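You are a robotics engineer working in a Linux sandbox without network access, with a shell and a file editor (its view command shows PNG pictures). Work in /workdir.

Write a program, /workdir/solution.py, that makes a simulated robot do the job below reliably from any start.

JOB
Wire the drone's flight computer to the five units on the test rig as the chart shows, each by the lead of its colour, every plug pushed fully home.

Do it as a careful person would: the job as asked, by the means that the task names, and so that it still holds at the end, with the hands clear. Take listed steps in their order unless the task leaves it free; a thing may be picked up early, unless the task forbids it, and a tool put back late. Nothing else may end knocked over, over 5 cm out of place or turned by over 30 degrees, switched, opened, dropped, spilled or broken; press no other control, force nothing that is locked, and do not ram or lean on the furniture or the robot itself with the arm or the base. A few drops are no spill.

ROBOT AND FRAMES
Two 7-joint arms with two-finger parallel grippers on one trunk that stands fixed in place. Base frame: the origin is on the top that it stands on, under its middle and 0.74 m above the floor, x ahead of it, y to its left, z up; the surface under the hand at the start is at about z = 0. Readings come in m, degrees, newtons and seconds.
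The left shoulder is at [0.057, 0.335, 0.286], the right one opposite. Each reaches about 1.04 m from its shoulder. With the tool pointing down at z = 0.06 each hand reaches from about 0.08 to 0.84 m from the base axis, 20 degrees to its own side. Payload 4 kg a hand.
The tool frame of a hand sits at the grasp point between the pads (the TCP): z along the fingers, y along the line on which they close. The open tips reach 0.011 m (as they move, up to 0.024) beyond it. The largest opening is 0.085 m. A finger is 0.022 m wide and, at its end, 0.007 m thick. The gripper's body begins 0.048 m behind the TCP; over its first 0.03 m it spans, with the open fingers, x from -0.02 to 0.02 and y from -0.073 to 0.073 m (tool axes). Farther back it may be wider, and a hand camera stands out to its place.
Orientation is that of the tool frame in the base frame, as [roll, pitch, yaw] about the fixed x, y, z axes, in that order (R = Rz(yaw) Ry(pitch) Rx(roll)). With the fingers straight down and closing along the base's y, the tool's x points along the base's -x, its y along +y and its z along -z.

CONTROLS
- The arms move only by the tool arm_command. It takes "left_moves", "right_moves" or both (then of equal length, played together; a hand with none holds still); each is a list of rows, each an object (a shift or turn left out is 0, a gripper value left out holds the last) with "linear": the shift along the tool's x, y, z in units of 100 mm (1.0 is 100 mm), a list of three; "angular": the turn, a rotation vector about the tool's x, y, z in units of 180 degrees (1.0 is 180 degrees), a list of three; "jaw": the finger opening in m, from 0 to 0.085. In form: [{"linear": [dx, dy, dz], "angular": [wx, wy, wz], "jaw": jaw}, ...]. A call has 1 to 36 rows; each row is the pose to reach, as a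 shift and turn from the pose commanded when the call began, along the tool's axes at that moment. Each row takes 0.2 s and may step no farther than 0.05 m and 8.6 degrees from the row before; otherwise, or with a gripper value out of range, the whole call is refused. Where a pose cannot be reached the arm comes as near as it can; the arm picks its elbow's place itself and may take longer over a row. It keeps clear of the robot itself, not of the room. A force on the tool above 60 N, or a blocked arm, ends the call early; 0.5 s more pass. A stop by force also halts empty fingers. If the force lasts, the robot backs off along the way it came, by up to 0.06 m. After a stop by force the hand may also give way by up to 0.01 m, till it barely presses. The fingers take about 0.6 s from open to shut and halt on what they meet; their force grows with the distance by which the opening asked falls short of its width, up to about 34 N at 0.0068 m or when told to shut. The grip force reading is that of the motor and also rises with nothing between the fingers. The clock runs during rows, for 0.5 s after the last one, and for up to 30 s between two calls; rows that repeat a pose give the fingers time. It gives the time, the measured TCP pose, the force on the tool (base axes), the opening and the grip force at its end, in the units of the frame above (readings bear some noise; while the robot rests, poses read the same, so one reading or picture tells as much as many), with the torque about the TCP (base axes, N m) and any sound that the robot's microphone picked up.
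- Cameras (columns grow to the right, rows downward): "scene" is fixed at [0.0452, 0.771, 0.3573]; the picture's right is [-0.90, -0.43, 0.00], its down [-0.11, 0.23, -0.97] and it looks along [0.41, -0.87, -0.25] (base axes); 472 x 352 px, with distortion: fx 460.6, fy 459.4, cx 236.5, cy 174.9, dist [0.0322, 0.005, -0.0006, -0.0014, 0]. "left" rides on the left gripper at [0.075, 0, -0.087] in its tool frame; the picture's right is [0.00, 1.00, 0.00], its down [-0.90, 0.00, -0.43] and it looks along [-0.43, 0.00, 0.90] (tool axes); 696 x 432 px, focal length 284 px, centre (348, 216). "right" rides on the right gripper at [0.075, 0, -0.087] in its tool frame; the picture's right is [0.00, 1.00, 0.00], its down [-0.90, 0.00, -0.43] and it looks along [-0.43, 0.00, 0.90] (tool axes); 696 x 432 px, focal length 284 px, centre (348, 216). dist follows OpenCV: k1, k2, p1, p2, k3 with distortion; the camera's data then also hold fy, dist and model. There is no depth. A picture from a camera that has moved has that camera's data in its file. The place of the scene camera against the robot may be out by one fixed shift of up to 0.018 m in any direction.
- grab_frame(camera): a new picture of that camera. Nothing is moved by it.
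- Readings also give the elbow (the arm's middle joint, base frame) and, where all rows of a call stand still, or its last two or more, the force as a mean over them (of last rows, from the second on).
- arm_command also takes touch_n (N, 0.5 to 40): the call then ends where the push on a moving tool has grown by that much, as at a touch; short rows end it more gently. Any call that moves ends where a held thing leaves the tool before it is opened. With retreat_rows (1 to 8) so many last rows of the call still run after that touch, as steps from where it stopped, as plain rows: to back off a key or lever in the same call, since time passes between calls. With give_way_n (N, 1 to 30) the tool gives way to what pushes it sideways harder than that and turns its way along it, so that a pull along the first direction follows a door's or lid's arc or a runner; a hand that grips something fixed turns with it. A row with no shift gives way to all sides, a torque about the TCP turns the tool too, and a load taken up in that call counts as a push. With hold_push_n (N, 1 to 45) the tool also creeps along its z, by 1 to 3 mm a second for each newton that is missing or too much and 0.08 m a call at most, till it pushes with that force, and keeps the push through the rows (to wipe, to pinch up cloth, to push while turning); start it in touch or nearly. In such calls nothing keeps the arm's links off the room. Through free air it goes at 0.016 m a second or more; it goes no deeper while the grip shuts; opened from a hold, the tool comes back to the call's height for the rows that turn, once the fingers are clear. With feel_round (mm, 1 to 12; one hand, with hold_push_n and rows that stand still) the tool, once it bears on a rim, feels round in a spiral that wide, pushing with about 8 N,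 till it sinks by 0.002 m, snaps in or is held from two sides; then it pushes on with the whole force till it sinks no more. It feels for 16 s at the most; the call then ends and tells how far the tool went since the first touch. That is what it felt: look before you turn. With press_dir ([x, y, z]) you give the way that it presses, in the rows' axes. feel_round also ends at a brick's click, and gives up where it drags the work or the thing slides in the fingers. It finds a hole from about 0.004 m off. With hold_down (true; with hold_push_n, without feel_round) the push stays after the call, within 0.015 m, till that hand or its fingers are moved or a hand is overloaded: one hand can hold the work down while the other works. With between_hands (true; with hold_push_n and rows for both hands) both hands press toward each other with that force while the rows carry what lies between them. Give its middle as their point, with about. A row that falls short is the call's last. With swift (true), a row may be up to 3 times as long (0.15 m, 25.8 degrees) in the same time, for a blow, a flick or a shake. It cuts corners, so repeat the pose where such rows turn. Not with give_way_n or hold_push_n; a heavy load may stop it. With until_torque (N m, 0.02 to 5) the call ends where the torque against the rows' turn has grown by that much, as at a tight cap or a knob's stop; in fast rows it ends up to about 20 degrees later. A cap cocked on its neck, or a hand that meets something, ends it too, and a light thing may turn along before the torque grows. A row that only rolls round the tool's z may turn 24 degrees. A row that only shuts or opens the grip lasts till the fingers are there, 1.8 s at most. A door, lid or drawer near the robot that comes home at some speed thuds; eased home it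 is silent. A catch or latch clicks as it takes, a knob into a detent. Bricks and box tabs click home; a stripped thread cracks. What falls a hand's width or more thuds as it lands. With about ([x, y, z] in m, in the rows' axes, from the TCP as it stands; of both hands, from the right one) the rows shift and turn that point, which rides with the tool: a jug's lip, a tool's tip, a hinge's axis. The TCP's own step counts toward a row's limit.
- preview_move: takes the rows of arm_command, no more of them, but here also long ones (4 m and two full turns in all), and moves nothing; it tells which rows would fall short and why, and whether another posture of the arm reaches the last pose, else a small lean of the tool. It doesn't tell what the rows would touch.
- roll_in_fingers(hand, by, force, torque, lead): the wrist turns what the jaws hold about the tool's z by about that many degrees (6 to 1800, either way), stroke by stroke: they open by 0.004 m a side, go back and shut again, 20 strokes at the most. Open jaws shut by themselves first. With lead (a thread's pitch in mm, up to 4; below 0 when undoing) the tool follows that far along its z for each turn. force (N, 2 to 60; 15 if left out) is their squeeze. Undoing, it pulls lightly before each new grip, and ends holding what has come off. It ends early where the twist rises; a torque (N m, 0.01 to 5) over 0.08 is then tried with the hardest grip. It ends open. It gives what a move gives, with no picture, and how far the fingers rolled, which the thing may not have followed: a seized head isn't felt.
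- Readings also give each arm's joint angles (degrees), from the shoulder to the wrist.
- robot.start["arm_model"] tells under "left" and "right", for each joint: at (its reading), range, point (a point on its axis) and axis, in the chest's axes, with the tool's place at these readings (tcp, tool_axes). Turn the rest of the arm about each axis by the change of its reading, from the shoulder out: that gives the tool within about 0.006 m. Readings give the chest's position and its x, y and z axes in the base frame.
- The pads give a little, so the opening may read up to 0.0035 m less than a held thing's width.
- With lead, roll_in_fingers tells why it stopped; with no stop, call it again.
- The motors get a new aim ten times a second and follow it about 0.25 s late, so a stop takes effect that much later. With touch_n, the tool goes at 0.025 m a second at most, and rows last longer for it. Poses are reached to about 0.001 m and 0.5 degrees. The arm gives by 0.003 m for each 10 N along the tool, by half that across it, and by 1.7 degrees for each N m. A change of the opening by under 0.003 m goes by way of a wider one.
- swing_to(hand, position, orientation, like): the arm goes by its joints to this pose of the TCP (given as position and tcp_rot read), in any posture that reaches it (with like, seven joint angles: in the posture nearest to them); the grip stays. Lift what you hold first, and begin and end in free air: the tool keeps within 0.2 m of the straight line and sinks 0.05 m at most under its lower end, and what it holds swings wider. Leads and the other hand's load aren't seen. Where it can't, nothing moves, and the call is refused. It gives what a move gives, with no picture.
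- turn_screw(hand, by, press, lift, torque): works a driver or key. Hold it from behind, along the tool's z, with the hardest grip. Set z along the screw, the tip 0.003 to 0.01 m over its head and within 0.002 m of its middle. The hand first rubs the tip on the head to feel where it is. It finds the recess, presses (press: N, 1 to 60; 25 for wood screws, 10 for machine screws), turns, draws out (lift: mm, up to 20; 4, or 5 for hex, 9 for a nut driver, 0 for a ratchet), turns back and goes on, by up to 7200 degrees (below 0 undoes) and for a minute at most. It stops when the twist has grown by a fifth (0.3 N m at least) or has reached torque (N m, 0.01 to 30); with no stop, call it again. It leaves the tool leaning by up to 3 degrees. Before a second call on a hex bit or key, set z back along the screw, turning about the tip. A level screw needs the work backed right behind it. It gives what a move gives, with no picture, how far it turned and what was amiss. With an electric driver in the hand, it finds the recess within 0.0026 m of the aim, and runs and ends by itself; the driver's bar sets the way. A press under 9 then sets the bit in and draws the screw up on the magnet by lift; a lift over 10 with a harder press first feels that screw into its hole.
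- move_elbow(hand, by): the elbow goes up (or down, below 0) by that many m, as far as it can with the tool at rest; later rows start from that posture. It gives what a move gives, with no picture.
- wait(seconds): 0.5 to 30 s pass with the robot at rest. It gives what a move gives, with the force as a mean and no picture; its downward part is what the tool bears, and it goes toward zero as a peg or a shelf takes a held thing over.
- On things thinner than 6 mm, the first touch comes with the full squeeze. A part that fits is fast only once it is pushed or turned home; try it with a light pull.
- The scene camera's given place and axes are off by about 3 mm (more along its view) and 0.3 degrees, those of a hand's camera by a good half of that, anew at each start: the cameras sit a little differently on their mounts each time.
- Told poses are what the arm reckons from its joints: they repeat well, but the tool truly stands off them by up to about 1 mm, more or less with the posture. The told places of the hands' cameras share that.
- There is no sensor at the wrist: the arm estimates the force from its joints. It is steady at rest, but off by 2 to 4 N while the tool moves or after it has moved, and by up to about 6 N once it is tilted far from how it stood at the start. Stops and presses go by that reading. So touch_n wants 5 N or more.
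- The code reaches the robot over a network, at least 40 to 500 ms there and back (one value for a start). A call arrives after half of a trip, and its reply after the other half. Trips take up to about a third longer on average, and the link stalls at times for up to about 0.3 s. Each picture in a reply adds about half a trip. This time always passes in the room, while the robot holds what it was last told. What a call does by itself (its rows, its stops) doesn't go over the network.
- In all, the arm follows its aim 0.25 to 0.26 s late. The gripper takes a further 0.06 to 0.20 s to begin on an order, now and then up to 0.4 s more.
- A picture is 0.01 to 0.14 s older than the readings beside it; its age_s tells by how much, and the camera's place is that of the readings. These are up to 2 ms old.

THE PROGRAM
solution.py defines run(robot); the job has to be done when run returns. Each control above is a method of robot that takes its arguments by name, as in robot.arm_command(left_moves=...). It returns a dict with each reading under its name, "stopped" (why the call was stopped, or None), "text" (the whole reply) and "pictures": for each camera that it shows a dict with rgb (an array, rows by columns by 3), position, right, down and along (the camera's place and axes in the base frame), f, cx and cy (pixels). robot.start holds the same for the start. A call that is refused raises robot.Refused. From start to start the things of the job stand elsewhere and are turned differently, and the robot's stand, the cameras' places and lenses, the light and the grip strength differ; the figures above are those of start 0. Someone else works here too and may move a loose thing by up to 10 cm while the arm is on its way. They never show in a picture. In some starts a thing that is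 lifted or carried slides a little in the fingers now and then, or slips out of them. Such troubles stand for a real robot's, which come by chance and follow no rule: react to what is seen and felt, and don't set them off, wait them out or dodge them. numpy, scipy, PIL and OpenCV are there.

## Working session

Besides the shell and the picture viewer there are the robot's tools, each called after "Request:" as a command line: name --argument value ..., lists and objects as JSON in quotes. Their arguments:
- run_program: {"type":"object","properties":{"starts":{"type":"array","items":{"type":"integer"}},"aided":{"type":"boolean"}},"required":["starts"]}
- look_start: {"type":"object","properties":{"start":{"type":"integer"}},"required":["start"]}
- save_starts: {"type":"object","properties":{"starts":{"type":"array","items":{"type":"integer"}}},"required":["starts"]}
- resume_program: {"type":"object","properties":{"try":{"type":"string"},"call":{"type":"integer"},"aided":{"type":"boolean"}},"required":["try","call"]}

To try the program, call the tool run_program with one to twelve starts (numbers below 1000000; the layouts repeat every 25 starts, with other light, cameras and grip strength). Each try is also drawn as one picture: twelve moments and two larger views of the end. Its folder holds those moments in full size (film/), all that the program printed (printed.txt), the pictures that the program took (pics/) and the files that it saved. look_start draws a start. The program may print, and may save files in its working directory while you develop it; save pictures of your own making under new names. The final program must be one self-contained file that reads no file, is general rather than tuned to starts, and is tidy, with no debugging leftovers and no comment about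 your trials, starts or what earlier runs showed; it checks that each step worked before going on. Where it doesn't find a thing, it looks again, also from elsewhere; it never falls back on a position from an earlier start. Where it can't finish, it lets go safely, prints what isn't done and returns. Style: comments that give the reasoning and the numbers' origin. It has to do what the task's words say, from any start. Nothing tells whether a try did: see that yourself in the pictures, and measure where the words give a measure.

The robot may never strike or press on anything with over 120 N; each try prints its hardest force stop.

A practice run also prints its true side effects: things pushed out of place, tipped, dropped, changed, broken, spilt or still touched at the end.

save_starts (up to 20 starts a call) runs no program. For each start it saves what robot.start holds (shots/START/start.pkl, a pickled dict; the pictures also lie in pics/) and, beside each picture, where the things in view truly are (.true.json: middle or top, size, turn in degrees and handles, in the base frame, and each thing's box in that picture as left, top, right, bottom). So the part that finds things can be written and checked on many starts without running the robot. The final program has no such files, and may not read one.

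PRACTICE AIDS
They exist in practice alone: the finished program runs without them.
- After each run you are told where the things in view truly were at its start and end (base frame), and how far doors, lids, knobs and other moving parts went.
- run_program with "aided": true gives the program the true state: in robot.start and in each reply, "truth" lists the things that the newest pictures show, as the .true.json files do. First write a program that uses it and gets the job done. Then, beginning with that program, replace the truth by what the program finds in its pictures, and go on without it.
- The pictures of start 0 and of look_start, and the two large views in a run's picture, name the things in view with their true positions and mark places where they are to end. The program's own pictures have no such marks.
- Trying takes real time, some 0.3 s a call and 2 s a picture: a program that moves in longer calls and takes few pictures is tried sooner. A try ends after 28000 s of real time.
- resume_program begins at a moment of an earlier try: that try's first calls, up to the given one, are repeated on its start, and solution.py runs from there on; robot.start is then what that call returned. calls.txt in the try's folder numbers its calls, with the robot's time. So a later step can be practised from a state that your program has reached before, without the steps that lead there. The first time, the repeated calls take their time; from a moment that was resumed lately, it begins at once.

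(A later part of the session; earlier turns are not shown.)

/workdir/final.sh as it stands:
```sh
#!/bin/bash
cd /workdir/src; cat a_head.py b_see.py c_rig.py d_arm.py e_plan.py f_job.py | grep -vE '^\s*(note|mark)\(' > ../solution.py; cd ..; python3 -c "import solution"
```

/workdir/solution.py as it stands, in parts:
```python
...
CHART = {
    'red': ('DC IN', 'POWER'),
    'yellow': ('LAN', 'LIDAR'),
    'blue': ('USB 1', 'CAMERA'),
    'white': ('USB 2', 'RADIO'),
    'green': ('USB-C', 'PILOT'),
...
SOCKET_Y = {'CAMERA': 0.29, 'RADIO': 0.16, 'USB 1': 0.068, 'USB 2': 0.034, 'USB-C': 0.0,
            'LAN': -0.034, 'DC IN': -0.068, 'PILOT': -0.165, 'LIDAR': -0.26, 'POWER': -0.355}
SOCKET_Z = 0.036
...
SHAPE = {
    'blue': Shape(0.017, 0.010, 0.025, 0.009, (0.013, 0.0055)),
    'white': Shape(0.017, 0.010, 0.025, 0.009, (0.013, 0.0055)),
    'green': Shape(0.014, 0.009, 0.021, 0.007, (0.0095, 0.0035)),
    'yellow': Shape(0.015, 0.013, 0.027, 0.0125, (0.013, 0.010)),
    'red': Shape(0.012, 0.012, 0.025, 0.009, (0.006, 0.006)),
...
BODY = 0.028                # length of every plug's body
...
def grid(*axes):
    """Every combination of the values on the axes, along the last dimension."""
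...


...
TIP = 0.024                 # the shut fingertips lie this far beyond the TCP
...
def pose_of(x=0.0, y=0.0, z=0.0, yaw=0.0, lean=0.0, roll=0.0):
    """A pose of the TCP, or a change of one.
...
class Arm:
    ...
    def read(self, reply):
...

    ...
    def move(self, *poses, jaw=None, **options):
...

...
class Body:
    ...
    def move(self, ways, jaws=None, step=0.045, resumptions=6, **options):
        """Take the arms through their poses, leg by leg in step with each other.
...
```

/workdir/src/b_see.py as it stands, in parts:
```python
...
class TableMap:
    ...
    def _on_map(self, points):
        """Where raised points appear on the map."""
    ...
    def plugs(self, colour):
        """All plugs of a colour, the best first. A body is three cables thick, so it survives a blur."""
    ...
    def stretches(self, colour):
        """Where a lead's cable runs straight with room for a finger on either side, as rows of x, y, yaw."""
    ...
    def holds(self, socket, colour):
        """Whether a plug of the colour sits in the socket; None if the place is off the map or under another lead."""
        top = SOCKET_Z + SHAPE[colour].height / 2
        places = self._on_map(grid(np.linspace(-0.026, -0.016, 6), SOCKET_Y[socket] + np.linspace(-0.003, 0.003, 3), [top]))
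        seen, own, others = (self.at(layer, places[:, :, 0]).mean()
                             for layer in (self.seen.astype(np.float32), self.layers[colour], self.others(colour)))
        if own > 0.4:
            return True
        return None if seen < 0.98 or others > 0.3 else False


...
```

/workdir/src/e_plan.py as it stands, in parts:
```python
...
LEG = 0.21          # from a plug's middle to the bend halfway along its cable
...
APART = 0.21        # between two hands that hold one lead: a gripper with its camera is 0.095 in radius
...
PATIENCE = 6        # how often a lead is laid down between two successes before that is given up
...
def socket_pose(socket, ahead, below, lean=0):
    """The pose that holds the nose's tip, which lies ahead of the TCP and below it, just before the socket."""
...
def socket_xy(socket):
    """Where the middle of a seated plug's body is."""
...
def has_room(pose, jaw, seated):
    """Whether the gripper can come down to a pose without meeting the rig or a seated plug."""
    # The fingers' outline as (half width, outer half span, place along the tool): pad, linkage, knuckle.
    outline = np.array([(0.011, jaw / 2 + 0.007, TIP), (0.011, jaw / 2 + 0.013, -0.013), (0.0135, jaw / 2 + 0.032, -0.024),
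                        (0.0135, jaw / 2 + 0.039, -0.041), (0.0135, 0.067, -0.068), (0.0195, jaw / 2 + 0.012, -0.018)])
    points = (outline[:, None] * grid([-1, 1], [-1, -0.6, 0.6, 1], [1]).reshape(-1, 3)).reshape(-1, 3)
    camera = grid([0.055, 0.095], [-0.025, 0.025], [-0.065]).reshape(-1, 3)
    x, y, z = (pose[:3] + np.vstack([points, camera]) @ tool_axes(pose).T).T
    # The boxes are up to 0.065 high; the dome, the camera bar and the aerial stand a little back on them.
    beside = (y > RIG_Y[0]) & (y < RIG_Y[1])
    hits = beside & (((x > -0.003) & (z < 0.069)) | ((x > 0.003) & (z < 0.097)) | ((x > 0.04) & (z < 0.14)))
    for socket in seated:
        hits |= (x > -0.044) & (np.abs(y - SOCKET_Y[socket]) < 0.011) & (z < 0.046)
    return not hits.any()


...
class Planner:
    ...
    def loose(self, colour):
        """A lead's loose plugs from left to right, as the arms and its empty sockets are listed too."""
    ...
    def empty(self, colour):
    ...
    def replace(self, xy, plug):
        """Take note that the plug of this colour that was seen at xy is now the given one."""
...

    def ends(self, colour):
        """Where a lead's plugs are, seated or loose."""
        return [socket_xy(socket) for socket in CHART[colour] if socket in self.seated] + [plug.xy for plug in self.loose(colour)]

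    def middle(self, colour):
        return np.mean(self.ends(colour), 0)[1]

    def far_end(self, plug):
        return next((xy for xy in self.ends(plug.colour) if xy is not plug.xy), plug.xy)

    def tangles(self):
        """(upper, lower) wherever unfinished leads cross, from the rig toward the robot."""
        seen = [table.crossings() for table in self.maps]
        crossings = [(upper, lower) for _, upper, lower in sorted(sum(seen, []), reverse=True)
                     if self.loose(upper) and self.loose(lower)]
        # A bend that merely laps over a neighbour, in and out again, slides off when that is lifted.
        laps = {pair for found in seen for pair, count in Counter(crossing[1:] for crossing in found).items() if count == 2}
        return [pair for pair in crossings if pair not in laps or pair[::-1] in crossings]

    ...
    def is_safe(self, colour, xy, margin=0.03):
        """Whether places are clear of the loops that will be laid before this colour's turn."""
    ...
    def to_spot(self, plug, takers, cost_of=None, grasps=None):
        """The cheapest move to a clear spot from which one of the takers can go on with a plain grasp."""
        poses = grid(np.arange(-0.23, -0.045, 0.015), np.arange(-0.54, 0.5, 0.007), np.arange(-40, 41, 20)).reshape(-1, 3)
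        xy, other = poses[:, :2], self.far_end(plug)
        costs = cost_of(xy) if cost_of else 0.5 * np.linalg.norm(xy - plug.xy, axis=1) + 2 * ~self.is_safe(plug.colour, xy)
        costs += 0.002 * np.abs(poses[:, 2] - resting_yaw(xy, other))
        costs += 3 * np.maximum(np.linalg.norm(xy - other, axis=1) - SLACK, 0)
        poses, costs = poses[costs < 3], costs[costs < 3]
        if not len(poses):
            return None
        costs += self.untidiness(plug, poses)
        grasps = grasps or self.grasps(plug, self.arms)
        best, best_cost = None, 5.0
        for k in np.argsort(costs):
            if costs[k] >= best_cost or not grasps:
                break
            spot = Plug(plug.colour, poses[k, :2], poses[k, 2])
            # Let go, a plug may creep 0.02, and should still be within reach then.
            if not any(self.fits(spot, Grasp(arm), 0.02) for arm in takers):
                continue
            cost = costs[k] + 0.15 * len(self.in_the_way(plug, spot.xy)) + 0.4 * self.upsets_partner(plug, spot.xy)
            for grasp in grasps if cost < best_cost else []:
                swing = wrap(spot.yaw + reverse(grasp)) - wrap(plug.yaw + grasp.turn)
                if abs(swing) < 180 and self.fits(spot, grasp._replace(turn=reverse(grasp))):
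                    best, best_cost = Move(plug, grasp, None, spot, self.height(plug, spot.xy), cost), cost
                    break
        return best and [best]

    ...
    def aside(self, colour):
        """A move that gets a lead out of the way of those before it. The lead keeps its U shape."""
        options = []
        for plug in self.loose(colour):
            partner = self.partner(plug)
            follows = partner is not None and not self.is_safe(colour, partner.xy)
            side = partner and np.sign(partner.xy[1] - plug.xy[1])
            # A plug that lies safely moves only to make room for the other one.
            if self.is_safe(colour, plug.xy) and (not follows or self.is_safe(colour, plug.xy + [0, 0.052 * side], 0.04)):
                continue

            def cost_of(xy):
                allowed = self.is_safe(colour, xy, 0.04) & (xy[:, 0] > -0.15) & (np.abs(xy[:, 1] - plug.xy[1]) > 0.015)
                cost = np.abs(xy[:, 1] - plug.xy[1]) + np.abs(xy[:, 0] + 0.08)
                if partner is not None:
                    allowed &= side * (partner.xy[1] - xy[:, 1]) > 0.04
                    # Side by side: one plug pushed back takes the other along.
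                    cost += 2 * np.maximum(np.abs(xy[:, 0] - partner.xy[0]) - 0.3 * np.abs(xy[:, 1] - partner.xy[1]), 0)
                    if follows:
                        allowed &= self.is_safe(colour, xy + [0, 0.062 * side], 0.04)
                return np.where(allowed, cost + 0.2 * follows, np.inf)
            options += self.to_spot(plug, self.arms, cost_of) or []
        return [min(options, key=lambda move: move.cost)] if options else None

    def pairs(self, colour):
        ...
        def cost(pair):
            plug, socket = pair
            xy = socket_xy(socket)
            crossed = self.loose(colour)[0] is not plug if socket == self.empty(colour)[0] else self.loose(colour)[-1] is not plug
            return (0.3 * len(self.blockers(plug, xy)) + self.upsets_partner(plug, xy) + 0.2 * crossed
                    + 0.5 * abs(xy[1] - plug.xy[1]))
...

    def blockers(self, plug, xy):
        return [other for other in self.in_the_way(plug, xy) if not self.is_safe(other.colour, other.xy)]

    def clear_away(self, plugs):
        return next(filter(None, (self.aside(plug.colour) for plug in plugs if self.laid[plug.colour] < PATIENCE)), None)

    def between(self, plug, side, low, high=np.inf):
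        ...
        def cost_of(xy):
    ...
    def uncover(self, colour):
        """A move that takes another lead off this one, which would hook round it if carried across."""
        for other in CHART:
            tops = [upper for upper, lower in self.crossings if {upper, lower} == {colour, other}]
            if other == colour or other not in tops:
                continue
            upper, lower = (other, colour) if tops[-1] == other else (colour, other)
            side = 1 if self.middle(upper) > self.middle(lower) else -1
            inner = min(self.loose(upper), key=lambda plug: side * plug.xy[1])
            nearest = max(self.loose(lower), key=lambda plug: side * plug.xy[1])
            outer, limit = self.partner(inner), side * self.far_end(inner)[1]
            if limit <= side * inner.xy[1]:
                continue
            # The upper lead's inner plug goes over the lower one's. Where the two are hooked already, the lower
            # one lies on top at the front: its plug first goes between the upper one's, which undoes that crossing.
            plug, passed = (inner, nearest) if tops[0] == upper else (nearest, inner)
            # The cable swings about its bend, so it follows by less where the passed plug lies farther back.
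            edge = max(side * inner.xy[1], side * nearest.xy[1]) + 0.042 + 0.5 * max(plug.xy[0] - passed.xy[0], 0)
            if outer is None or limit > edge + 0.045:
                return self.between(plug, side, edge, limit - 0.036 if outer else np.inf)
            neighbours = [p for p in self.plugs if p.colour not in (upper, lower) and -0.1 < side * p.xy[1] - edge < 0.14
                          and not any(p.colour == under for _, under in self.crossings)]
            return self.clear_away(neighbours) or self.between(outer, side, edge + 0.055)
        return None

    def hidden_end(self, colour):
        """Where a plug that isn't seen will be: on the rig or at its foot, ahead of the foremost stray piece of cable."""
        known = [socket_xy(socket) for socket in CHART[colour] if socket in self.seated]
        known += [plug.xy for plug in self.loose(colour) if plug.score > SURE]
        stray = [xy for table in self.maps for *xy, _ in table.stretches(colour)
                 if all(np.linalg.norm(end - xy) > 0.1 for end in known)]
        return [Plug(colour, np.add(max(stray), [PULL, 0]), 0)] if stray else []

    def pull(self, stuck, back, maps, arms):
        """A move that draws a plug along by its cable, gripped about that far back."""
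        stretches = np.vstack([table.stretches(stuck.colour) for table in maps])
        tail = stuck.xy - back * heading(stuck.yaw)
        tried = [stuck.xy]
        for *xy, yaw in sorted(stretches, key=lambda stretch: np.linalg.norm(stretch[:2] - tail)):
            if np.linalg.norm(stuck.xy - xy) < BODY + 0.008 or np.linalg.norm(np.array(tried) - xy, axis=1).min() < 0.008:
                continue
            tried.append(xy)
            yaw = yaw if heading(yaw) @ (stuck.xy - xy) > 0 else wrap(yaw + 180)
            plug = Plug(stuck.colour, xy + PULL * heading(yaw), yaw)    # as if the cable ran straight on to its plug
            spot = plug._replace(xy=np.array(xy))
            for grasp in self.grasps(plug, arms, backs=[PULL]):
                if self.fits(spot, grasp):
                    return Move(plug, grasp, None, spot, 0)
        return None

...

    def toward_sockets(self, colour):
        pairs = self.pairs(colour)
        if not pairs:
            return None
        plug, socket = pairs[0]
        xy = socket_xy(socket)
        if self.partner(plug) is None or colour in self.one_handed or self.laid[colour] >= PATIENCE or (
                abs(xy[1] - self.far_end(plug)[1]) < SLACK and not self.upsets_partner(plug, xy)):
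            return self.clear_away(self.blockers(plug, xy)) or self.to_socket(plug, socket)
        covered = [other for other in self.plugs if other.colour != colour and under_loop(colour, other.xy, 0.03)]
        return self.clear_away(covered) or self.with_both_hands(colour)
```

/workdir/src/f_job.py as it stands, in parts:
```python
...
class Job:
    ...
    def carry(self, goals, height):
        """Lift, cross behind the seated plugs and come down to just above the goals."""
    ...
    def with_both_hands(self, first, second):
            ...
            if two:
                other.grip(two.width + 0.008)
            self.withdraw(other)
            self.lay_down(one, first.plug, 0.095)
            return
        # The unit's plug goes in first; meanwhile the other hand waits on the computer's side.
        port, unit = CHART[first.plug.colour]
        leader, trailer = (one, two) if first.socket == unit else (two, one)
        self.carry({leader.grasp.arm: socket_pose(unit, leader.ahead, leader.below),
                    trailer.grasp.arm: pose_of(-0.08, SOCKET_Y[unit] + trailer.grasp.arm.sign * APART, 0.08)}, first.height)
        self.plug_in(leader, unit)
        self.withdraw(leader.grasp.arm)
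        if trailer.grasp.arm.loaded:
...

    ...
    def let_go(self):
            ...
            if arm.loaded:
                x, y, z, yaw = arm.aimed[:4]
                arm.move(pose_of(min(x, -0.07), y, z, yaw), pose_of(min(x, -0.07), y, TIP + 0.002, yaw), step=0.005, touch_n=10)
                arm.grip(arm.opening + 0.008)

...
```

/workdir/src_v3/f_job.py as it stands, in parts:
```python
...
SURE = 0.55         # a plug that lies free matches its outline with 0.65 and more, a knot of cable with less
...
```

```bash
cd /workdir; python3 - <<'P'
def sub(f,a,b):
    s=open('src/'+f).read(); assert s.count(a)==1,(f,a,s.count(a)); open('src/'+f,'w').write(s.replace(a,b))
sub('b_see.py','''        top = SOCKET_Z + SHAPE[colour].height / 2
        places = self._on_map(grid(np.linspace(-0.026, -0.016, 6), SOCKET_Y[socket] + np.linspace(-0.003, 0.003, 3), [top]))
''','''        top = grid(np.linspace(-0.026, -0.016, 6), [-0.003, 0, 0.003], [SHAPE[colour].height / 2])
        places = self._on_map(top + [0, SOCKET_Y[socket], SOCKET_Z])
''')
sub('e_plan.py','''    outline = np.array([(0.011, jaw / 2 + 0.007, TIP), (0.011, jaw / 2 + 0.013, -0.013), (0.0135, jaw / 2 + 0.032, -0.024),
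                        (0.0135, jaw / 2 + 0.039, -0.041), (0.0135, 0.067, -0.068), (0.0195, jaw / 2 + 0.012, -0.018)])
''','''    pad = jaw / 2
    outline = np.array([(0.011, pad + 0.007, TIP), (0.011, pad + 0.013, -0.013), (0.0135, pad + 0.032, -0.024),
                        (0.0135, pad + 0.039, -0.041), (0.0135, 0.067, -0.068), (0.0195, pad + 0.012, -0.018)])
''')
sub('e_plan.py','''    def ends(self, colour):
        """Where a lead's plugs are, seated or loose."""
        return [socket_xy(socket) for socket in CHART[colour] if socket in self.seated] + [plug.xy for plug in self.loose(colour)]
''','''    def ends(self, colour, score=0.0):
        """Where a lead's plugs are: the seated ones, and the loose ones that are seen with that score."""
        return ([socket_xy(socket) for socket in CHART[colour] if socket in self.seated]
                + [plug.xy for plug in self.loose(colour) if plug.score > score])
''')
sub('e_plan.py','''    def middle(self, colour):
''','''    def middle(self, colour):
        """The y midway between a lead's ends."""
''')
sub('e_plan.py','''    def far_end(self, plug):
''','''    def far_end(self, plug):
        """Where the lead's other end is; if that isn't seen, the plug's own place."""
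''')
sub('e_plan.py','''        laps = {pair for found in seen for pair, count in Counter(crossing[1:] for crossing in found).items() if count == 2}
''','''        counts = [Counter((upper, lower) for _, upper, lower in found) for found in seen]
        laps = {pair for count in counts for pair in count if count[pair] == 2}
''')
sub('e_plan.py','''        """The cheapest move to a clear spot from which one of the takers can go on with a plain grasp."""
        poses = grid(np.arange(-0.23, -0.045, 0.015), np.arange(-0.54, 0.5, 0.007), np.arange(-40, 41, 20)).reshape(-1, 3)
        xy, other = poses[:, :2], self.far_end(plug)
        costs = cost_of(xy) if cost_of else 0.5 * np.linalg.norm(xy - plug.xy, axis=1) + 2 * ~self.is_safe(plug.colour, xy)
''','''        """The cheapest move to a clear spot from which one of the takers can go on with a plain grasp.

        Costs count as metres of way: a mere nuisance is worth a detour of 0.15 to 0.4, a hindrance 2.
        """
        xs, ys = np.arange(-0.23, -0.045, 0.015), np.arange(-0.54, 0.5, 0.007)     # the strip that the arms reach
        poses = grid(xs, ys, np.arange(-40, 41, 20)).reshape(-1, 3)
        xy, other = poses[:, :2], self.far_end(plug)
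        if cost_of:
            costs = cost_of(xy)
        else:
            costs = 0.5 * np.linalg.norm(xy - plug.xy, axis=1) + 2 * ~self.is_safe(plug.colour, xy)
''')
sub('e_plan.py','''            # A plug that lies safely moves only to make room for the other one.
            if self.is_safe(colour, plug.xy) and (not follows or self.is_safe(colour, plug.xy + [0, 0.052 * side], 0.04)):
                continue
''','''            # A plug that lies safely moves only to make room for the other one, a U's width beside it.
            crowds = follows and not self.is_safe(colour, plug.xy + [0, 0.052 * side], 0.04)
            if self.is_safe(colour, plug.xy) and not crowds:
                continue
''')
sub('e_plan.py','''            crossed = self.loose(colour)[0] is not plug if socket == self.empty(colour)[0] else self.loose(colour)[-1] is not plug
''','''            crossed = plug is not self.loose(colour)[0 if socket == self.empty(colour)[0] else -1]
''')
sub('e_plan.py','''    def blockers(self, plug, xy):
''','''    def blockers(self, plug, xy):
        """The plugs in the way that have to leave their places in any case."""
''')
sub('e_plan.py','''        return next(filter(None, (self.aside(plug.colour) for plug in plugs if self.laid[plug.colour] < PATIENCE)), None)
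''','''        """The first move that can be found to get one of these plugs' leads aside."""
        colours = [plug.colour for plug in plugs if self.laid[plug.colour] < PATIENCE]
        return next(filter(None, map(self.aside, colours)), None)
''')
sub('e_plan.py','''            # The cable swings about its bend, so it follows by less where the passed plug lies farther back.
''','''            # The fingers need 0.042 between plugs. The cable swings about its bend, so it follows by less
            # where the passed plug lies farther back.
''')
sub('e_plan.py','''            neighbours = [p for p in self.plugs if p.colour not in (upper, lower) and -0.1 < side * p.xy[1] - edge < 0.14
                          and not any(p.colour == under for _, under in self.crossings)]
''','''            # The outer plug has to make room first, and before it any free neighbour that must leave anyway.
            tied = {upper, *(under for _, under in self.crossings)}
            neighbours = [p for p in self.plugs if p.colour not in tied and -0.1 < side * p.xy[1] - edge < 0.14]
''')
sub('e_plan.py','''        """Where a plug that isn't seen will be: on the rig or at its foot, ahead of the foremost stray piece of cable."""
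        known = [socket_xy(socket) for socket in CHART[colour] if socket in self.seated]
        known += [plug.xy for plug in self.loose(colour) if plug.score > SURE]
        stray = [xy for table in self.maps for *xy, _ in table.stretches(colour)
                 if all(np.linalg.norm(end - xy) > 0.1 for end in known)]
''','''        """A list with a guess at a plug that isn't seen: on or under the rig's front, where its cable leads."""
        known = self.ends(colour, SURE)
        stray = [xy for table in self.maps for *xy, _ in table.stretches(colour)
                 if all(np.linalg.norm(end - xy) > LEG / 2 for end in known)]
''')
sub('e_plan.py','''        tried = [stuck.xy]
        for *xy, yaw in sorted(stretches, key=lambda stretch: np.linalg.norm(stretch[:2] - tail)):
            if np.linalg.norm(stuck.xy - xy) < BODY + 0.008 or np.linalg.norm(np.array(tried) - xy, axis=1).min() < 0.008:
                continue
''','''        stretches = stretches[np.linalg.norm(stretches[:, :2] - stuck.xy, axis=1) > 0.036]     # behind the thick boot
        tried = [stuck.xy]
        for *xy, yaw in sorted(stretches, key=lambda stretch: np.linalg.norm(stretch[:2] - tail)):
            if np.linalg.norm(np.subtract(tried, xy), axis=1).min() < 0.008:
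                continue
''')
sub('e_plan.py','''    def toward_sockets(self, colour):
''','''    def toward_sockets(self, colour):
        """One hand does if the other end can stay where it is meanwhile; else both carry the lead."""
''')
sub('f_job.py','''        self.carry({leader.grasp.arm: socket_pose(unit, leader.ahead, leader.below),
                    trailer.grasp.arm: pose_of(-0.08, SOCKET_Y[unit] + trailer.grasp.arm.sign * APART, 0.08)}, first.height)
''','''        waiting = pose_of(-0.08, SOCKET_Y[unit] + trailer.grasp.arm.sign * APART, 0.08)
        self.carry({leader.grasp.arm: socket_pose(unit, leader.ahead, leader.below), trailer.grasp.arm: waiting},
                   first.height)
''')
sub('f_job.py','''                arm.move(pose_of(min(x, -0.07), y, z, yaw), pose_of(min(x, -0.07), y, TIP + 0.002, yaw), step=0.005, touch_n=10)
''','''                way = [pose_of(min(x, -0.07), y, height, yaw) for height in (z, TIP + 0.002)]
                arm.move(*way, step=0.005, touch_n=10)
''')
P
./final.sh; awk 'length>120{print NR": "length}' solution.py; ./build.sh; cd tmp; python3 t_cr.py | grep -E "/" | cut -c1-90
```

```text
0 0.03 0.89 ['b/g'] [('y(-45,-7,8|91)', 'y(-65,34,20|100)')]
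2 0.04 0.85 ['r/y'] [('r(-194,-71,3|94)', 'DC IN')]
4 0.03 0.88 ['r/w'] [('r(-107,-116,6|94)', 'DC IN')]
6 0.02 0.78 ['y/b'] [('r(-41,-161,-2|93)', 'DC IN')]
7 0.03 0.85 ['r/y'] [('w(-86,-292,9|86)', 'w(-80,-463,-20|100)')]
13 0.03 0.8 ['b/y'] [('r(-111,-138,24|95)', 'DC IN')]
16 0.04 0.86 ['y/r', 'y/r'] [('y(-92,-35,10|91)', 'y(-80,34,0|100)')]
18 0.04 0.84 ['r/y', 'r/y'] [('w(-97,-264,14|85)', 'w(-80,-463,-20|100)')]
21 0.03 0.84 ['r/w', 'w/r'] [('w(-83,-279,-24|84)', 'w(-80,-330,0|100)')]
23 0.03 0.82 ['y/r', 'y/r', 'r/y', 'r/y'] [('r(-82,-120,-20|98)', 'r(-80,-176,0|100)')]
24 0.03 0.86 ['y/r', 'y/r', 'r/y', 'r/y'] [('w(-72,-283,4|86)', 'w(-80,-463,-20|100)')]
```

Request:
run_program --starts '[200,201,202,203,205,206,209,210,211,212,213,214]'

```text
start 200: the program ran to its end; ended at 564 s after 341 calls; force stops 0; side effects: none; picture: runs/024_start200/film.png
truly, at the start (base frame, m): blue lead middle [0.244, 0.122, 0.004]; blue plug middle [0.367, 0.095, 0.005], turned -110.0 degrees; blue plug middle [0.331, 0.062, 0.005], turned -104.0 degrees; white lead middle [0.303, -0.273, 0.003]; white plug middle [0.419, -0.249, 0.005], turned -92.0 degrees; white plug middle [0.417, -0.305, 0.005], turned -92.0 degrees; green lead middle [0.236, 0.185, 0.002]; green plug middle [0.326, 0.258, 0.005], turned -63.0 degrees; green plug middle [0.35, 0.208, 0.005], turned -68.0 degrees; yellow lead middle [0.296, -0.064, 0.003]; yellow plug middle [0.406, -0.017, 0.007], turned -80.0 degrees; yellow plug middle [0.416, -0.072, 0.007], turned -80.0 degrees; red lead middle [0.226, -0.143, 0.003]; red plug middle [0.344, -0.146, 0.006], turned -105.0 degrees; red plug middle [0.329, -0.2, 0.006], turned -105.0 degrees; wiring chart middle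 [0.664, -0.02, 0.133], turned -90.0 degrees
truly, at the end (base frame, m): blue lead middle [0.334, 0.17, 0.019]; blue plug middle [0.434, 0.28, 0.037], turned -89.0 degrees; blue plug middle [0.434, 0.058, 0.035], turned -91.0 degrees; white lead middle [0.324, 0.088, 0.02]; white plug middle [0.434, 0.15, 0.037], turned -90.0 degrees; white plug middle [0.434, 0.024, 0.036], turned -90.0 degrees; green lead middle [0.328, -0.094, 0.019]; green plug middle [0.434, -0.011, 0.036], turned -88.0 degrees; green plug middle [0.434, -0.175, 0.036], turned -90.0 degrees; yellow lead middle [0.336, -0.158, 0.019]; yellow plug middle [0.437, -0.044, 0.036], turned -89.0 degrees; yellow plug middle [0.437, -0.27, 0.036], turned -90.0 degrees; red lead middle [0.353, -0.221, 0.019]; red plug middle [0.434, -0.078, 0.036], turned -90.0 degrees; red plug middle [0.434, -0.365, 0.036], turned -90.0 degrees; stapler arm middle [0.641, 0.58, 0.041], turned to -0.0 degrees (shut 0.0, open 9.0)
truly, parts that move: stapler arm turns from 0 (shut) to 9 (open) degrees: -0 at the start, -0 to -0 on the way, -0 at the end
cycles 16 t 564.0

start 201: the program ran to its end; ended at 654 s after 323 calls; force stops 0; side effects: none; picture: runs/024_start201/film.png
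truly, at the start (base frame, m): blue lead middle [0.198, 0.097, 0.003]; blue plug middle [0.314, 0.122, 0.005], turned -92.0 degrees; blue plug middle [0.312, 0.066, 0.005], turned -92.0 degrees; white lead middle [0.2, -0.387, 0.003]; white plug middle [0.291, -0.312, 0.005], turned -64.0 degrees; white plug middle [0.316, -0.362, 0.005], turned -64.0 degrees; green lead middle [0.297, 0.285, 0.002]; green plug middle [0.413, 0.296, 0.005], turned -99.0 degrees; green plug middle [0.405, 0.24, 0.005], turned -99.0 degrees; yellow lead middle [0.305, -0.024, 0.003]; yellow plug middle [0.418, -0.064, 0.007], turned -123.0 degrees; yellow plug middle [0.388, -0.111, 0.007], turned -123.0 degrees; red lead middle [0.231, -0.248, 0.003]; red plug middle [0.338, -0.196, 0.006], turned -78.0 degrees; red plug middle [0.349, -0.251, 0.006], turned -78.0 degrees; wiring chart middle [0.656, -0.092, 0.133], turned -89.0 degrees
truly, at the end (base frame, m): blue lead middle [0.334, 0.12, 0.02]; blue plug middle [0.434, 0.23, 0.037], turned -90.0 degrees; blue plug middle [0.434, 0.008, 0.036], turned -91.0 degrees; white lead middle [0.324, 0.038, 0.019]; white plug middle [0.434, 0.1, 0.036], turned -90.0 degrees; white plug middle [0.434, -0.026, 0.036], turned -90.0 degrees; green lead middle [0.328, -0.143, 0.019]; green plug middle [0.434, -0.061, 0.036], turned -89.0 degrees; green plug middle [0.434, -0.225, 0.036], turned -90.0 degrees; yellow lead middle [0.337, -0.207, 0.019]; yellow plug middle [0.437, -0.094, 0.037], turned -90.0 degrees; yellow plug middle [0.437, -0.32, 0.036], turned -90.0 degrees; red lead middle [0.352, -0.271, 0.02]; red plug middle [0.434, -0.128, 0.037], turned -89.0 degrees; red plug middle [0.434, -0.415, 0.037], turned -90.0 degrees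; stapler arm middle [0.641, 0.53, 0.041], turned to -0.0 degrees (shut 0.0, open 9.0)
truly, parts that move: stapler arm turns from 0 (shut) to 9 (open) degrees: -0 at the start, -0 to -0 on the way, -0 at the end
cycles 15 t 654.0

start 202: the program ran to its end; ended at 665 s after 352 calls; force stops 0; side effects: none; picture: runs/024_start202/film.png
truly, at the start (base frame, m): blue lead middle [0.298, 0.183, 0.003]; blue plug middle [0.382, 0.265, 0.005], turned -60.0 degrees; blue plug middle [0.411, 0.217, 0.005], turned -60.0 degrees; white lead middle [0.298, -0.158, 0.003]; white plug middle [0.41, -0.195, 0.005], turned -122.0 degrees; white plug middle [0.38, -0.242, 0.005], turned -122.0 degrees; green lead middle [0.167, 0.252, 0.002]; green plug middle [0.268, 0.309, 0.005], turned -75.0 degrees; green plug middle [0.283, 0.255, 0.005], turned -75.0 degrees; yellow lead middle [0.255, 0.015, 0.003]; yellow plug middle [0.367, 0.056, 0.007], turned -84.0 degrees; yellow plug middle [0.374, 0.001, 0.007], turned -84.0 degrees; red lead middle [0.145, -0.004, 0.004]; red plug middle [0.26, 0.022, 0.006], turned -90.0 degrees; red plug middle [0.259, -0.033, 0.006], turned -91.0 degrees; wiring chart middle [0.659, 0.038, 0.133], turned -91.0 degrees
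truly, at the end (base frame, m): blue lead middle [0.335, 0.22, 0.02]; blue plug middle [0.434, 0.33, 0.037], turned -90.0 degrees; blue plug middle [0.434, 0.108, 0.036], turned -90.0 degrees; white lead middle [0.324, 0.138, 0.019]; white plug middle [0.434, 0.2, 0.036], turned -90.0 degrees; white plug middle [0.434, 0.074, 0.036], turned -90.0 degrees; green lead middle [0.328, -0.043, 0.02]; green plug middle [0.434, 0.04, 0.037], turned -90.0 degrees; green plug middle [0.434, -0.125, 0.036], turned -90.0 degrees; yellow lead middle [0.337, -0.107, 0.019]; yellow plug middle [0.437, 0.006, 0.036], turned -90.0 degrees; yellow plug middle [0.437, -0.22, 0.036], turned -90.0 degrees; red lead middle [0.353, -0.171, 0.02]; red plug middle [0.434, -0.028, 0.037], turned -90.0 degrees; red plug middle [0.434, -0.315, 0.037], turned -90.0 degrees; stapler arm middle [0.641, 0.63, 0.041], turned to -0.0 degrees (shut 0.0, open 9.0)
truly, parts that move: stapler arm turns from 0 (shut) to 9 (open) degrees: -0 at the start, -0 to -0 on the way, -0 at the end
cycles 17 t 664.9

start 203: the program ran to its end; ended at 485 s after 317 calls; force stops 0; side effects: none; picture: runs/024_start203/film.png
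truly, at the start (base frame, m): blue lead middle [0.255, 0.088, 0.003]; blue plug middle [0.371, 0.111, 0.005], turned -93.0 degrees; blue plug middle [0.368, 0.055, 0.005], turned -93.0 degrees; white lead middle [0.228, -0.307, 0.003]; white plug middle [0.343, -0.28, 0.005], turned -90.0 degrees; white plug middle [0.343, -0.336, 0.005], turned -90.0 degrees; green lead middle [0.256, 0.287, 0.002]; green plug middle [0.366, 0.324, 0.005], turned -85.0 degrees; green plug middle [0.371, 0.268, 0.005], turned -85.0 degrees; yellow lead middle [0.262, -0.081, 0.004]; yellow plug middle [0.344, 0.008, 0.007], turned -57.0 degrees; yellow plug middle [0.375, -0.04, 0.007], turned -55.0 degrees; red lead middle [0.303, -0.132, 0.003]; red plug middle [0.412, -0.177, 0.006], turned -127.0 degrees; red plug middle [0.379, -0.222, 0.006], turned -127.0 degrees; wiring chart middle [0.653, -0.024, 0.133], turned -90.0 degrees
truly, at the end (base frame, m): blue lead middle [0.334, 0.17, 0.02]; blue plug middle [0.434, 0.28, 0.037], turned -90.0 degrees; blue plug middle [0.434, 0.058, 0.036], turned -91.0 degrees; white lead middle [0.324, 0.088, 0.019]; white plug middle [0.434, 0.15, 0.036], turned -90.0 degrees; white plug middle [0.434, 0.024, 0.036], turned -90.0 degrees; green lead middle [0.328, -0.093, 0.019]; green plug middle [0.434, -0.011, 0.036], turned -88.0 degrees; green plug middle [0.434, -0.175, 0.036], turned -90.0 degrees; yellow lead middle [0.336, -0.157, 0.019]; yellow plug middle [0.437, -0.044, 0.036], turned -90.0 degrees; yellow plug middle [0.437, -0.27, 0.036], turned -90.0 degrees; red lead middle [0.353, -0.221, 0.02]; red plug middle [0.434, -0.078, 0.037], turned -90.0 degrees; red plug middle [0.434, -0.365, 0.037], turned -91.0 degrees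; stapler arm middle [0.641, 0.58, 0.041], turned to -0.0 degrees (shut 0.0, open 9.0)
truly, parts that move: stapler arm turns from 0 (shut) to 9 (open) degrees: -0 at the start, -0 to -0 on the way, -0 at the end
cycles 14 t 485.1

start 205: the program ran to its end; ended at 518 s after 296 calls; force stops 0; side effects: none; picture: runs/024_start205/film.png
truly, at the start (base frame, m): blue lead middle [0.197, 0.146, 0.003]; blue plug middle [0.296, 0.21, 0.005], turned -71.0 degrees; blue plug middle [0.314, 0.157, 0.005], turned -71.0 degrees; white lead middle [0.234, -0.168, 0.003]; white plug middle [0.348, -0.196, 0.005], turned -117.0 degrees; white plug middle [0.322, -0.246, 0.005], turned -117.0 degrees; green lead middle [0.305, 0.372, 0.002]; green plug middle [0.414, 0.411, 0.005], turned -84.0 degrees; green plug middle [0.42, 0.355, 0.005], turned -84.0 degrees; yellow lead middle [0.304, 0.08, 0.003]; yellow plug middle [0.405, 0.144, 0.007], turned -71.0 degrees; yellow plug middle [0.423, 0.091, 0.007], turned -71.0 degrees; red lead middle [0.193, 0.016, 0.003]; red plug middle [0.303, -0.026, 0.006], turned -125.0 degrees; red plug middle [0.271, -0.072, 0.006], turned -125.0 degrees; wiring chart middle [0.664, 0.03, 0.133], turned -90.0 degrees
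truly, at the end (base frame, m): blue lead middle [0.335, 0.219, 0.018]; blue plug middle [0.434, 0.33, 0.036], turned -90.0 degrees; blue plug middle [0.434, 0.108, 0.035], turned -90.0 degrees; white lead middle [0.324, 0.139, 0.019]; white plug middle [0.434, 0.2, 0.036], turned -90.0 degrees; white plug middle [0.434, 0.074, 0.036], turned -90.0 degrees; green lead middle [0.328, -0.043, 0.02]; green plug middle [0.434, 0.04, 0.036], turned -90.0 degrees; green plug middle [0.434, -0.125, 0.037], turned -90.0 degrees; yellow lead middle [0.336, -0.108, 0.019]; yellow plug middle [0.437, 0.005, 0.036], turned -89.0 degrees; yellow plug middle [0.437, -0.22, 0.036], turned -90.0 degrees; red lead middle [0.353, -0.171, 0.02]; red plug middle [0.434, -0.028, 0.037], turned -90.0 degrees; red plug middle [0.434, -0.315, 0.037], turned -91.0 degrees; stapler arm middle [0.641, 0.63, 0.041], turned to -0.0 degrees (shut 0.0, open 9.0)
truly, parts that move: stapler arm turns from 0 (shut) to 9 (open) degrees: -0 at the start, -0 to -0 on the way, -0 at the end
cycles 13 t 517.6

start 206: the program ran to its end; ended at 599 s after 349 calls; force stops 0; side effects: none; picture: runs/024_start206/film.png
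truly, at the start (base frame, m): blue lead middle [0.199, 0.145, 0.003]; blue plug middle [0.291, 0.219, 0.005], turned -65.0 degrees; blue plug middle [0.315, 0.169, 0.005], turned -65.0 degrees; white lead middle [0.22, -0.184, 0.003]; white plug middle [0.337, -0.19, 0.005], turned -107.0 degrees; white plug middle [0.321, -0.244, 0.005], turned -107.0 degrees; green lead middle [0.295, 0.341, 0.002]; green plug middle [0.403, 0.384, 0.005], turned -82.0 degrees; green plug middle [0.41, 0.328, 0.005], turned -82.0 degrees; yellow lead middle [0.293, 0.151, 0.004]; yellow plug middle [0.409, 0.169, 0.007], turned -93.0 degrees; yellow plug middle [0.405, 0.113, 0.007], turned -93.0 degrees; red lead middle [0.294, -0.099, 0.003]; red plug middle [0.409, -0.071, 0.006], turned -90.0 degrees; red plug middle [0.409, -0.127, 0.006], turned -90.0 degrees; wiring chart middle [0.662, 0.039, 0.133], turned -91.0 degrees
truly, at the end (base frame, m): blue lead middle [0.335, 0.269, 0.02]; blue plug middle [0.434, 0.38, 0.037], turned -89.0 degrees; blue plug middle [0.434, 0.158, 0.036], turned -90.0 degrees; white lead middle [0.324, 0.187, 0.02]; white plug middle [0.434, 0.25, 0.037], turned -90.0 degrees; white plug middle [0.434, 0.124, 0.036], turned -89.0 degrees; green lead middle [0.328, 0.007, 0.02]; green plug middle [0.434, 0.089, 0.036], turned -89.0 degrees; green plug middle [0.434, -0.075, 0.037], turned -90.0 degrees; yellow lead middle [0.336, -0.055, 0.018]; yellow plug middle [0.437, 0.056, 0.036], turned -89.0 degrees; yellow plug middle [0.437, -0.17, 0.036], turned -90.0 degrees; red lead middle [0.353, -0.121, 0.02]; red plug middle [0.434, 0.022, 0.037], turned -90.0 degrees; red plug middle [0.434, -0.265, 0.037], turned -90.0 degrees; stapler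 arm middle [0.641, 0.68, 0.041], turned to -0.0 degrees (shut 0.0, open 9.0)
truly, parts that move: stapler arm turns from 0 (shut) to 9 (open) degrees: -0 at the start, -0 to -0 on the way, -0 at the end
cycles 17 t 598.6

start 209: the program ran to its end; ended at 519 s after 330 calls; force stops 0; side effects: none; picture: runs/024_start209/film.png
truly, at the start (base frame, m): blue lead middle [0.24, 0.061, 0.003]; blue plug middle [0.332, 0.134, 0.005], turned -65.0 degrees; blue plug middle [0.356, 0.083, 0.005], turned -65.0 degrees; white lead middle [0.245, -0.209, 0.003]; white plug middle [0.362, -0.225, 0.005], turned -111.0 degrees; white plug middle [0.341, -0.277, 0.005], turned -111.0 degrees; green lead middle [0.208, 0.25, 0.002]; green plug middle [0.312, 0.304, 0.005], turned -77.0 degrees; green plug middle [0.325, 0.249, 0.005], turned -77.0 degrees; yellow lead middle [0.184, -0.092, 0.003]; yellow plug middle [0.282, -0.024, 0.007], turned -69.0 degrees; yellow plug middle [0.303, -0.076, 0.007], turned -69.0 degrees; red lead middle [0.26, -0.119, 0.003]; red plug middle [0.377, -0.087, 0.006], turned -119.0 degrees; red plug middle [0.35, -0.136, 0.006], turned -119.0 degrees; wiring chart middle [0.614, -0.02, 0.133], turned -90.0 degrees
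truly, at the end (base frame, m): blue lead middle [0.285, 0.17, 0.02]; blue plug middle [0.384, 0.28, 0.037], turned -90.0 degrees; blue plug middle [0.384, 0.058, 0.036], turned -91.0 degrees; white lead middle [0.273, 0.087, 0.019]; white plug middle [0.384, 0.15, 0.037], turned -90.0 degrees; white plug middle [0.384, 0.024, 0.035], turned -90.0 degrees; green lead middle [0.278, -0.093, 0.02]; green plug middle [0.384, -0.01, 0.037], turned -90.0 degrees; green plug middle [0.384, -0.175, 0.036], turned -90.0 degrees; yellow lead middle [0.287, -0.158, 0.019]; yellow plug middle [0.387, -0.044, 0.036], turned -90.0 degrees; yellow plug middle [0.387, -0.27, 0.036], turned -90.0 degrees; red lead middle [0.307, -0.228, 0.02]; red plug middle [0.384, -0.078, 0.036], turned -90.0 degrees; red plug middle [0.384, -0.365, 0.037], turned -90.0 degrees; stapler arm middle [0.591, 0.58, 0.041], turned to -0.0 degrees (shut 0.0, open 9.0)
truly, parts that move: stapler arm turns from 0 (shut) to 9 (open) degrees: -0 at the start, -0 to -0 on the way, -0 at the end
cycles 16 t 518.8

start 210: the program ran to its end; ended at 658 s after 329 calls; force stops 0; side effects: none; picture: runs/024_start210/film.png
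truly, at the start (base frame, m): blue lead middle [0.181, 0.077, 0.003]; blue plug middle [0.298, 0.119, 0.005], turned -79.0 degrees; blue plug middle [0.29, 0.067, 0.005], turned -80.0 degrees; white plug middle [0.277, -0.259, 0.005], turned -107.0 degrees; white plug middle [0.26, -0.313, 0.005], turned -107.0 degrees; green lead middle [0.246, 0.258, 0.002]; green plug middle [0.363, 0.26, 0.005], turned -103.0 degrees; green plug middle [0.35, 0.206, 0.005], turned -103.0 degrees; yellow lead middle [0.229, -0.003, 0.003]; yellow plug middle [0.347, -0.009, 0.007], turned -105.0 degrees; yellow plug middle [0.333, -0.064, 0.007], turned -108.0 degrees; red lead middle [0.306, -0.149, 0.003]; red plug middle [0.424, -0.141, 0.006], turned -100.0 degrees; red plug middle [0.414, -0.196, 0.006], turned -100.0 degrees; wiring chart middle [0.658, -0.036, 0.133], turned -88.0 degrees; sticky notes middle [0.68, 0.48, 0.005], turned -98.0 degrees
truly, at the end (base frame, m): blue lead middle [0.334, 0.17, 0.02]; blue plug middle [0.434, 0.28, 0.037], turned -90.0 degrees; blue plug middle [0.434, 0.058, 0.036], turned -91.0 degrees; white lead middle [0.324, 0.087, 0.019]; white plug middle [0.434, 0.15, 0.037], turned -90.0 degrees; white plug middle [0.434, 0.024, 0.036], turned -90.0 degrees; green lead middle [0.328, -0.093, 0.02]; green plug middle [0.434, -0.01, 0.036], turned -90.0 degrees; green plug middle [0.434, -0.175, 0.037], turned -90.0 degrees; yellow lead middle [0.336, -0.157, 0.019]; yellow plug middle [0.437, -0.044, 0.036], turned -90.0 degrees; yellow plug middle [0.437, -0.27, 0.036], turned -90.0 degrees; red lead middle [0.353, -0.221, 0.02]; red plug middle [0.434, -0.078, 0.037], turned -90.0 degrees; red plug middle [0.434, -0.365, 0.036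], turned -90.0 degrees; stapler arm middle [0.641, 0.58, 0.041], turned to -0.0 degrees (shut 0.0, open 9.0)
truly, parts that move: stapler arm turns from 0 (shut) to 9 (open) degrees: -0 at the start, -0 to -0 on the way, -0 at the end
cycles 16 t 657.6

start 211: the program ran to its end; ended at 520 s after 322 calls; force stops 0; side effects: none; picture: runs/024_start211/film.png
truly, at the start (base frame, m): blue lead middle [0.211, 0.171, 0.004]; blue plug middle [0.288, 0.262, 0.005], turned -56.0 degrees; blue plug middle [0.336, 0.185, 0.006], turned -71.0 degrees; white lead middle [0.294, -0.274, 0.003]; white plug middle [0.407, -0.239, 0.005], turned -86.0 degrees; white plug middle [0.41, -0.295, 0.005], turned -86.0 degrees; green lead middle [0.277, 0.35, 0.002]; green plug middle [0.385, 0.393, 0.005], turned -82.0 degrees; green plug middle [0.393, 0.338, 0.005], turned -82.0 degrees; yellow lead middle [0.287, 0.132, 0.003]; yellow plug middle [0.395, 0.08, 0.007], turned -129.0 degrees; yellow plug middle [0.361, 0.036, 0.007], turned -129.0 degrees; red lead middle [0.276, -0.053, 0.003]; red plug middle [0.389, -0.087, 0.006], turned -120.0 degrees; red plug middle [0.361, -0.135, 0.006], turned -120.0 degrees; wiring chart middle [0.652, 0.042, 0.133], turned -89.0 degrees
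truly, at the end (base frame, m): blue lead middle [0.334, 0.22, 0.02]; blue plug middle [0.434, 0.33, 0.037], turned -90.0 degrees; blue plug middle [0.434, 0.108, 0.036], turned -91.0 degrees; white lead middle [0.324, 0.138, 0.019]; white plug middle [0.434, 0.2, 0.036], turned -90.0 degrees; white plug middle [0.434, 0.074, 0.036], turned -90.0 degrees; green lead middle [0.328, -0.044, 0.019]; green plug middle [0.434, 0.039, 0.036], turned -88.0 degrees; green plug middle [0.434, -0.125, 0.037], turned -90.0 degrees; yellow lead middle [0.336, -0.108, 0.019]; yellow plug middle [0.437, 0.006, 0.036], turned -89.0 degrees; yellow plug middle [0.437, -0.22, 0.036], turned -90.0 degrees; red lead middle [0.353, -0.171, 0.02]; red plug middle [0.434, -0.028, 0.036], turned -90.0 degrees; red plug middle [0.434, -0.315, 0.037], turned -91.0 degrees; stapler arm middle [0.641, 0.63, 0.041], turned to -0.0 degrees (shut 0.0, open 9.0)
truly, parts that move: stapler arm turns from 0 (shut) to 9 (open) degrees: -0 at the start, -0 to -0 on the way, -0 at the end
cycles 15 t 519.8

start 212: the program ran to its end; ended at 514 s after 309 calls; force stops 0; side effects: none; picture: runs/024_start212/film.png
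truly, at the start (base frame, m): blue lead middle [0.191, 0.133, 0.003]; blue plug middle [0.309, 0.136, 0.005], turned -102.0 degrees; blue plug middle [0.297, 0.082, 0.005], turned -102.0 degrees; white lead middle [0.215, -0.342, 0.003]; white plug middle [0.332, -0.325, 0.005], turned -96.0 degrees; white plug middle [0.326, -0.381, 0.005], turned -96.0 degrees; green lead middle [0.259, 0.318, 0.002]; green plug middle [0.366, 0.272, 0.005], turned -127.0 degrees; green plug middle [0.332, 0.228, 0.005], turned -127.0 degrees; yellow lead middle [0.189, -0.022, 0.003]; yellow plug middle [0.302, 0.018, 0.007], turned -84.0 degrees; yellow plug middle [0.307, -0.038, 0.007], turned -84.0 degrees; red lead middle [0.245, -0.151, 0.003]; red plug middle [0.363, -0.161, 0.006], turned -109.0 degrees; red plug middle [0.344, -0.214, 0.006], turned -109.0 degrees; wiring chart middle [0.607, -0.055, 0.133], turned -90.0 degrees
truly, at the end (base frame, m): blue lead middle [0.285, 0.12, 0.019]; blue plug middle [0.384, 0.23, 0.037], turned -90.0 degrees; blue plug middle [0.384, 0.008, 0.035], turned -90.0 degrees; white lead middle [0.274, 0.037, 0.02]; white plug middle [0.384, 0.1, 0.037], turned -90.0 degrees; white plug middle [0.384, -0.026, 0.036], turned -90.0 degrees; green lead middle [0.278, -0.143, 0.019]; green plug middle [0.384, -0.06, 0.035], turned -90.0 degrees; green plug middle [0.384, -0.225, 0.037], turned -90.0 degrees; yellow lead middle [0.287, -0.207, 0.019]; yellow plug middle [0.387, -0.094, 0.037], turned -90.0 degrees; yellow plug middle [0.387, -0.32, 0.036], turned -90.0 degrees; red lead middle [0.303, -0.271, 0.02]; red plug middle [0.384, -0.128, 0.036], turned -90.0 degrees; red plug middle [0.384, -0.415, 0.036], turned -90.0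 degrees; stapler arm middle [0.591, 0.53, 0.041], turned to -0.0 degrees (shut 0.0, open 9.0)
truly, parts that move: stapler arm turns from 0 (shut) to 9 (open) degrees: -0 at the start, -0 to -0 on the way, -0 at the end
cycles 14 t 514.2

start 213: the program ran to its end; ended at 617 s after 342 calls; force stops 0; side effects: none; picture: runs/024_start213/film.png
truly, at the start (base frame, m): blue lead middle [0.119, 0.008, 0.004]; blue plug middle [0.225, 0.055, 0.005], turned -85.0 degrees; blue plug middle [0.24, -0.008, 0.005], turned -86.0 degrees; white lead middle [0.116, -0.233, 0.003]; white plug middle [0.233, -0.233, 0.005], turned -104.0 degrees; white plug middle [0.22, -0.287, 0.005], turned -104.0 degrees; green lead middle [0.088, 0.236, 0.002]; green plug middle [0.204, 0.251, 0.005], turned -97.0 degrees; green plug middle [0.197, 0.195, 0.005], turned -97.0 degrees; yellow lead middle [0.212, 0.051, 0.003]; yellow plug middle [0.331, 0.04, 0.007], turned -109.0 degrees; yellow plug middle [0.312, -0.013, 0.007], turned -106.0 degrees; red lead middle [0.188, -0.181, 0.003]; red plug middle [0.288, -0.147, 0.006], turned -69.0 degrees; red plug middle [0.308, -0.199, 0.006], turned -69.0 degrees; wiring chart middle [0.614, -0.02, 0.133], turned -90.0 degrees
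truly, at the end (base frame, m): blue lead middle [0.285, 0.169, 0.019]; blue plug middle [0.384, 0.28, 0.036], turned -90.0 degrees; blue plug middle [0.384, 0.058, 0.036], turned -90.0 degrees; white lead middle [0.274, 0.088, 0.019]; white plug middle [0.384, 0.15, 0.036], turned -90.0 degrees; white plug middle [0.384, 0.024, 0.036], turned -89.0 degrees; green lead middle [0.278, -0.093, 0.019]; green plug middle [0.384, -0.01, 0.036], turned -88.0 degrees; green plug middle [0.384, -0.175, 0.036], turned -90.0 degrees; yellow lead middle [0.287, -0.158, 0.019]; yellow plug middle [0.387, -0.044, 0.036], turned -90.0 degrees; yellow plug middle [0.387, -0.27, 0.036], turned -90.0 degrees; red lead middle [0.304, -0.219, 0.02]; red plug middle [0.384, -0.078, 0.037], turned -90.0 degrees; red plug middle [0.384, -0.365, 0.036], turned -90.0 degrees; stapler arm middle [0.591, 0.58, 0.041], turned to -0.0 degrees (shut 0.0, open 9.0)
truly, parts that move: stapler arm turns from 0 (shut) to 9 (open) degrees: -0 at the start, -0 to -0 on the way, -0 at the end
cycles 15 t 616.6

start 214: the program ran to its end; ended at 519 s after 294 calls; force stops 0; side effects: none; picture: runs/024_start214/film.png
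truly, at the start (base frame, m): blue lead middle [0.213, 0.08, 0.003]; blue plug middle [0.321, 0.125, 0.005], turned -81.0 degrees; blue plug middle [0.33, 0.07, 0.005], turned -81.0 degrees; white lead middle [0.228, -0.315, 0.003]; white plug middle [0.34, -0.352, 0.005], turned -122.0 degrees; white plug middle [0.31, -0.4, 0.005], turned -122.0 degrees; green lead middle [0.192, 0.239, 0.002]; green plug middle [0.309, 0.236, 0.005], turned -105.0 degrees; green plug middle [0.294, 0.182, 0.005], turned -105.0 degrees; yellow lead middle [0.281, -0.065, 0.003]; yellow plug middle [0.388, -0.011, 0.007], turned -77.0 degrees; yellow plug middle [0.401, -0.065, 0.007], turned -77.0 degrees; red lead middle [0.31, -0.221, 0.003]; red plug middle [0.424, -0.194, 0.006], turned -91.0 degrees; red plug middle [0.424, -0.25, 0.006], turned -91.0 degrees; wiring chart middle [0.662, -0.02, 0.133], turned -91.0 degrees
truly, at the end (base frame, m): blue lead middle [0.335, 0.119, 0.019]; blue plug middle [0.434, 0.23, 0.036], turned -90.0 degrees; blue plug middle [0.434, 0.008, 0.036], turned -90.0 degrees; white lead middle [0.324, 0.039, 0.018]; white plug middle [0.434, 0.1, 0.036], turned -90.0 degrees; white plug middle [0.434, -0.026, 0.035], turned -90.0 degrees; green lead middle [0.328, -0.143, 0.019]; green plug middle [0.434, -0.06, 0.036], turned -90.0 degrees; green plug middle [0.434, -0.225, 0.036], turned -90.0 degrees; yellow lead middle [0.336, -0.208, 0.019]; yellow plug middle [0.437, -0.095, 0.036], turned -89.0 degrees; yellow plug middle [0.437, -0.32, 0.036], turned -90.0 degrees; red lead middle [0.353, -0.271, 0.02]; red plug middle [0.434, -0.128, 0.037], turned -90.0 degrees; red plug middle [0.434, -0.415, 0.037], turned -91.0 degrees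; stapler arm middle [0.641, 0.53, 0.041], turned to -0.0 degrees (shut 0.0, open 9.0)
truly, parts that move: stapler arm turns from 0 (shut) to 9 (open) degrees: -0 at the start, -0 to -0 on the way, -0 at the end
cycles 13 t 518.7
```

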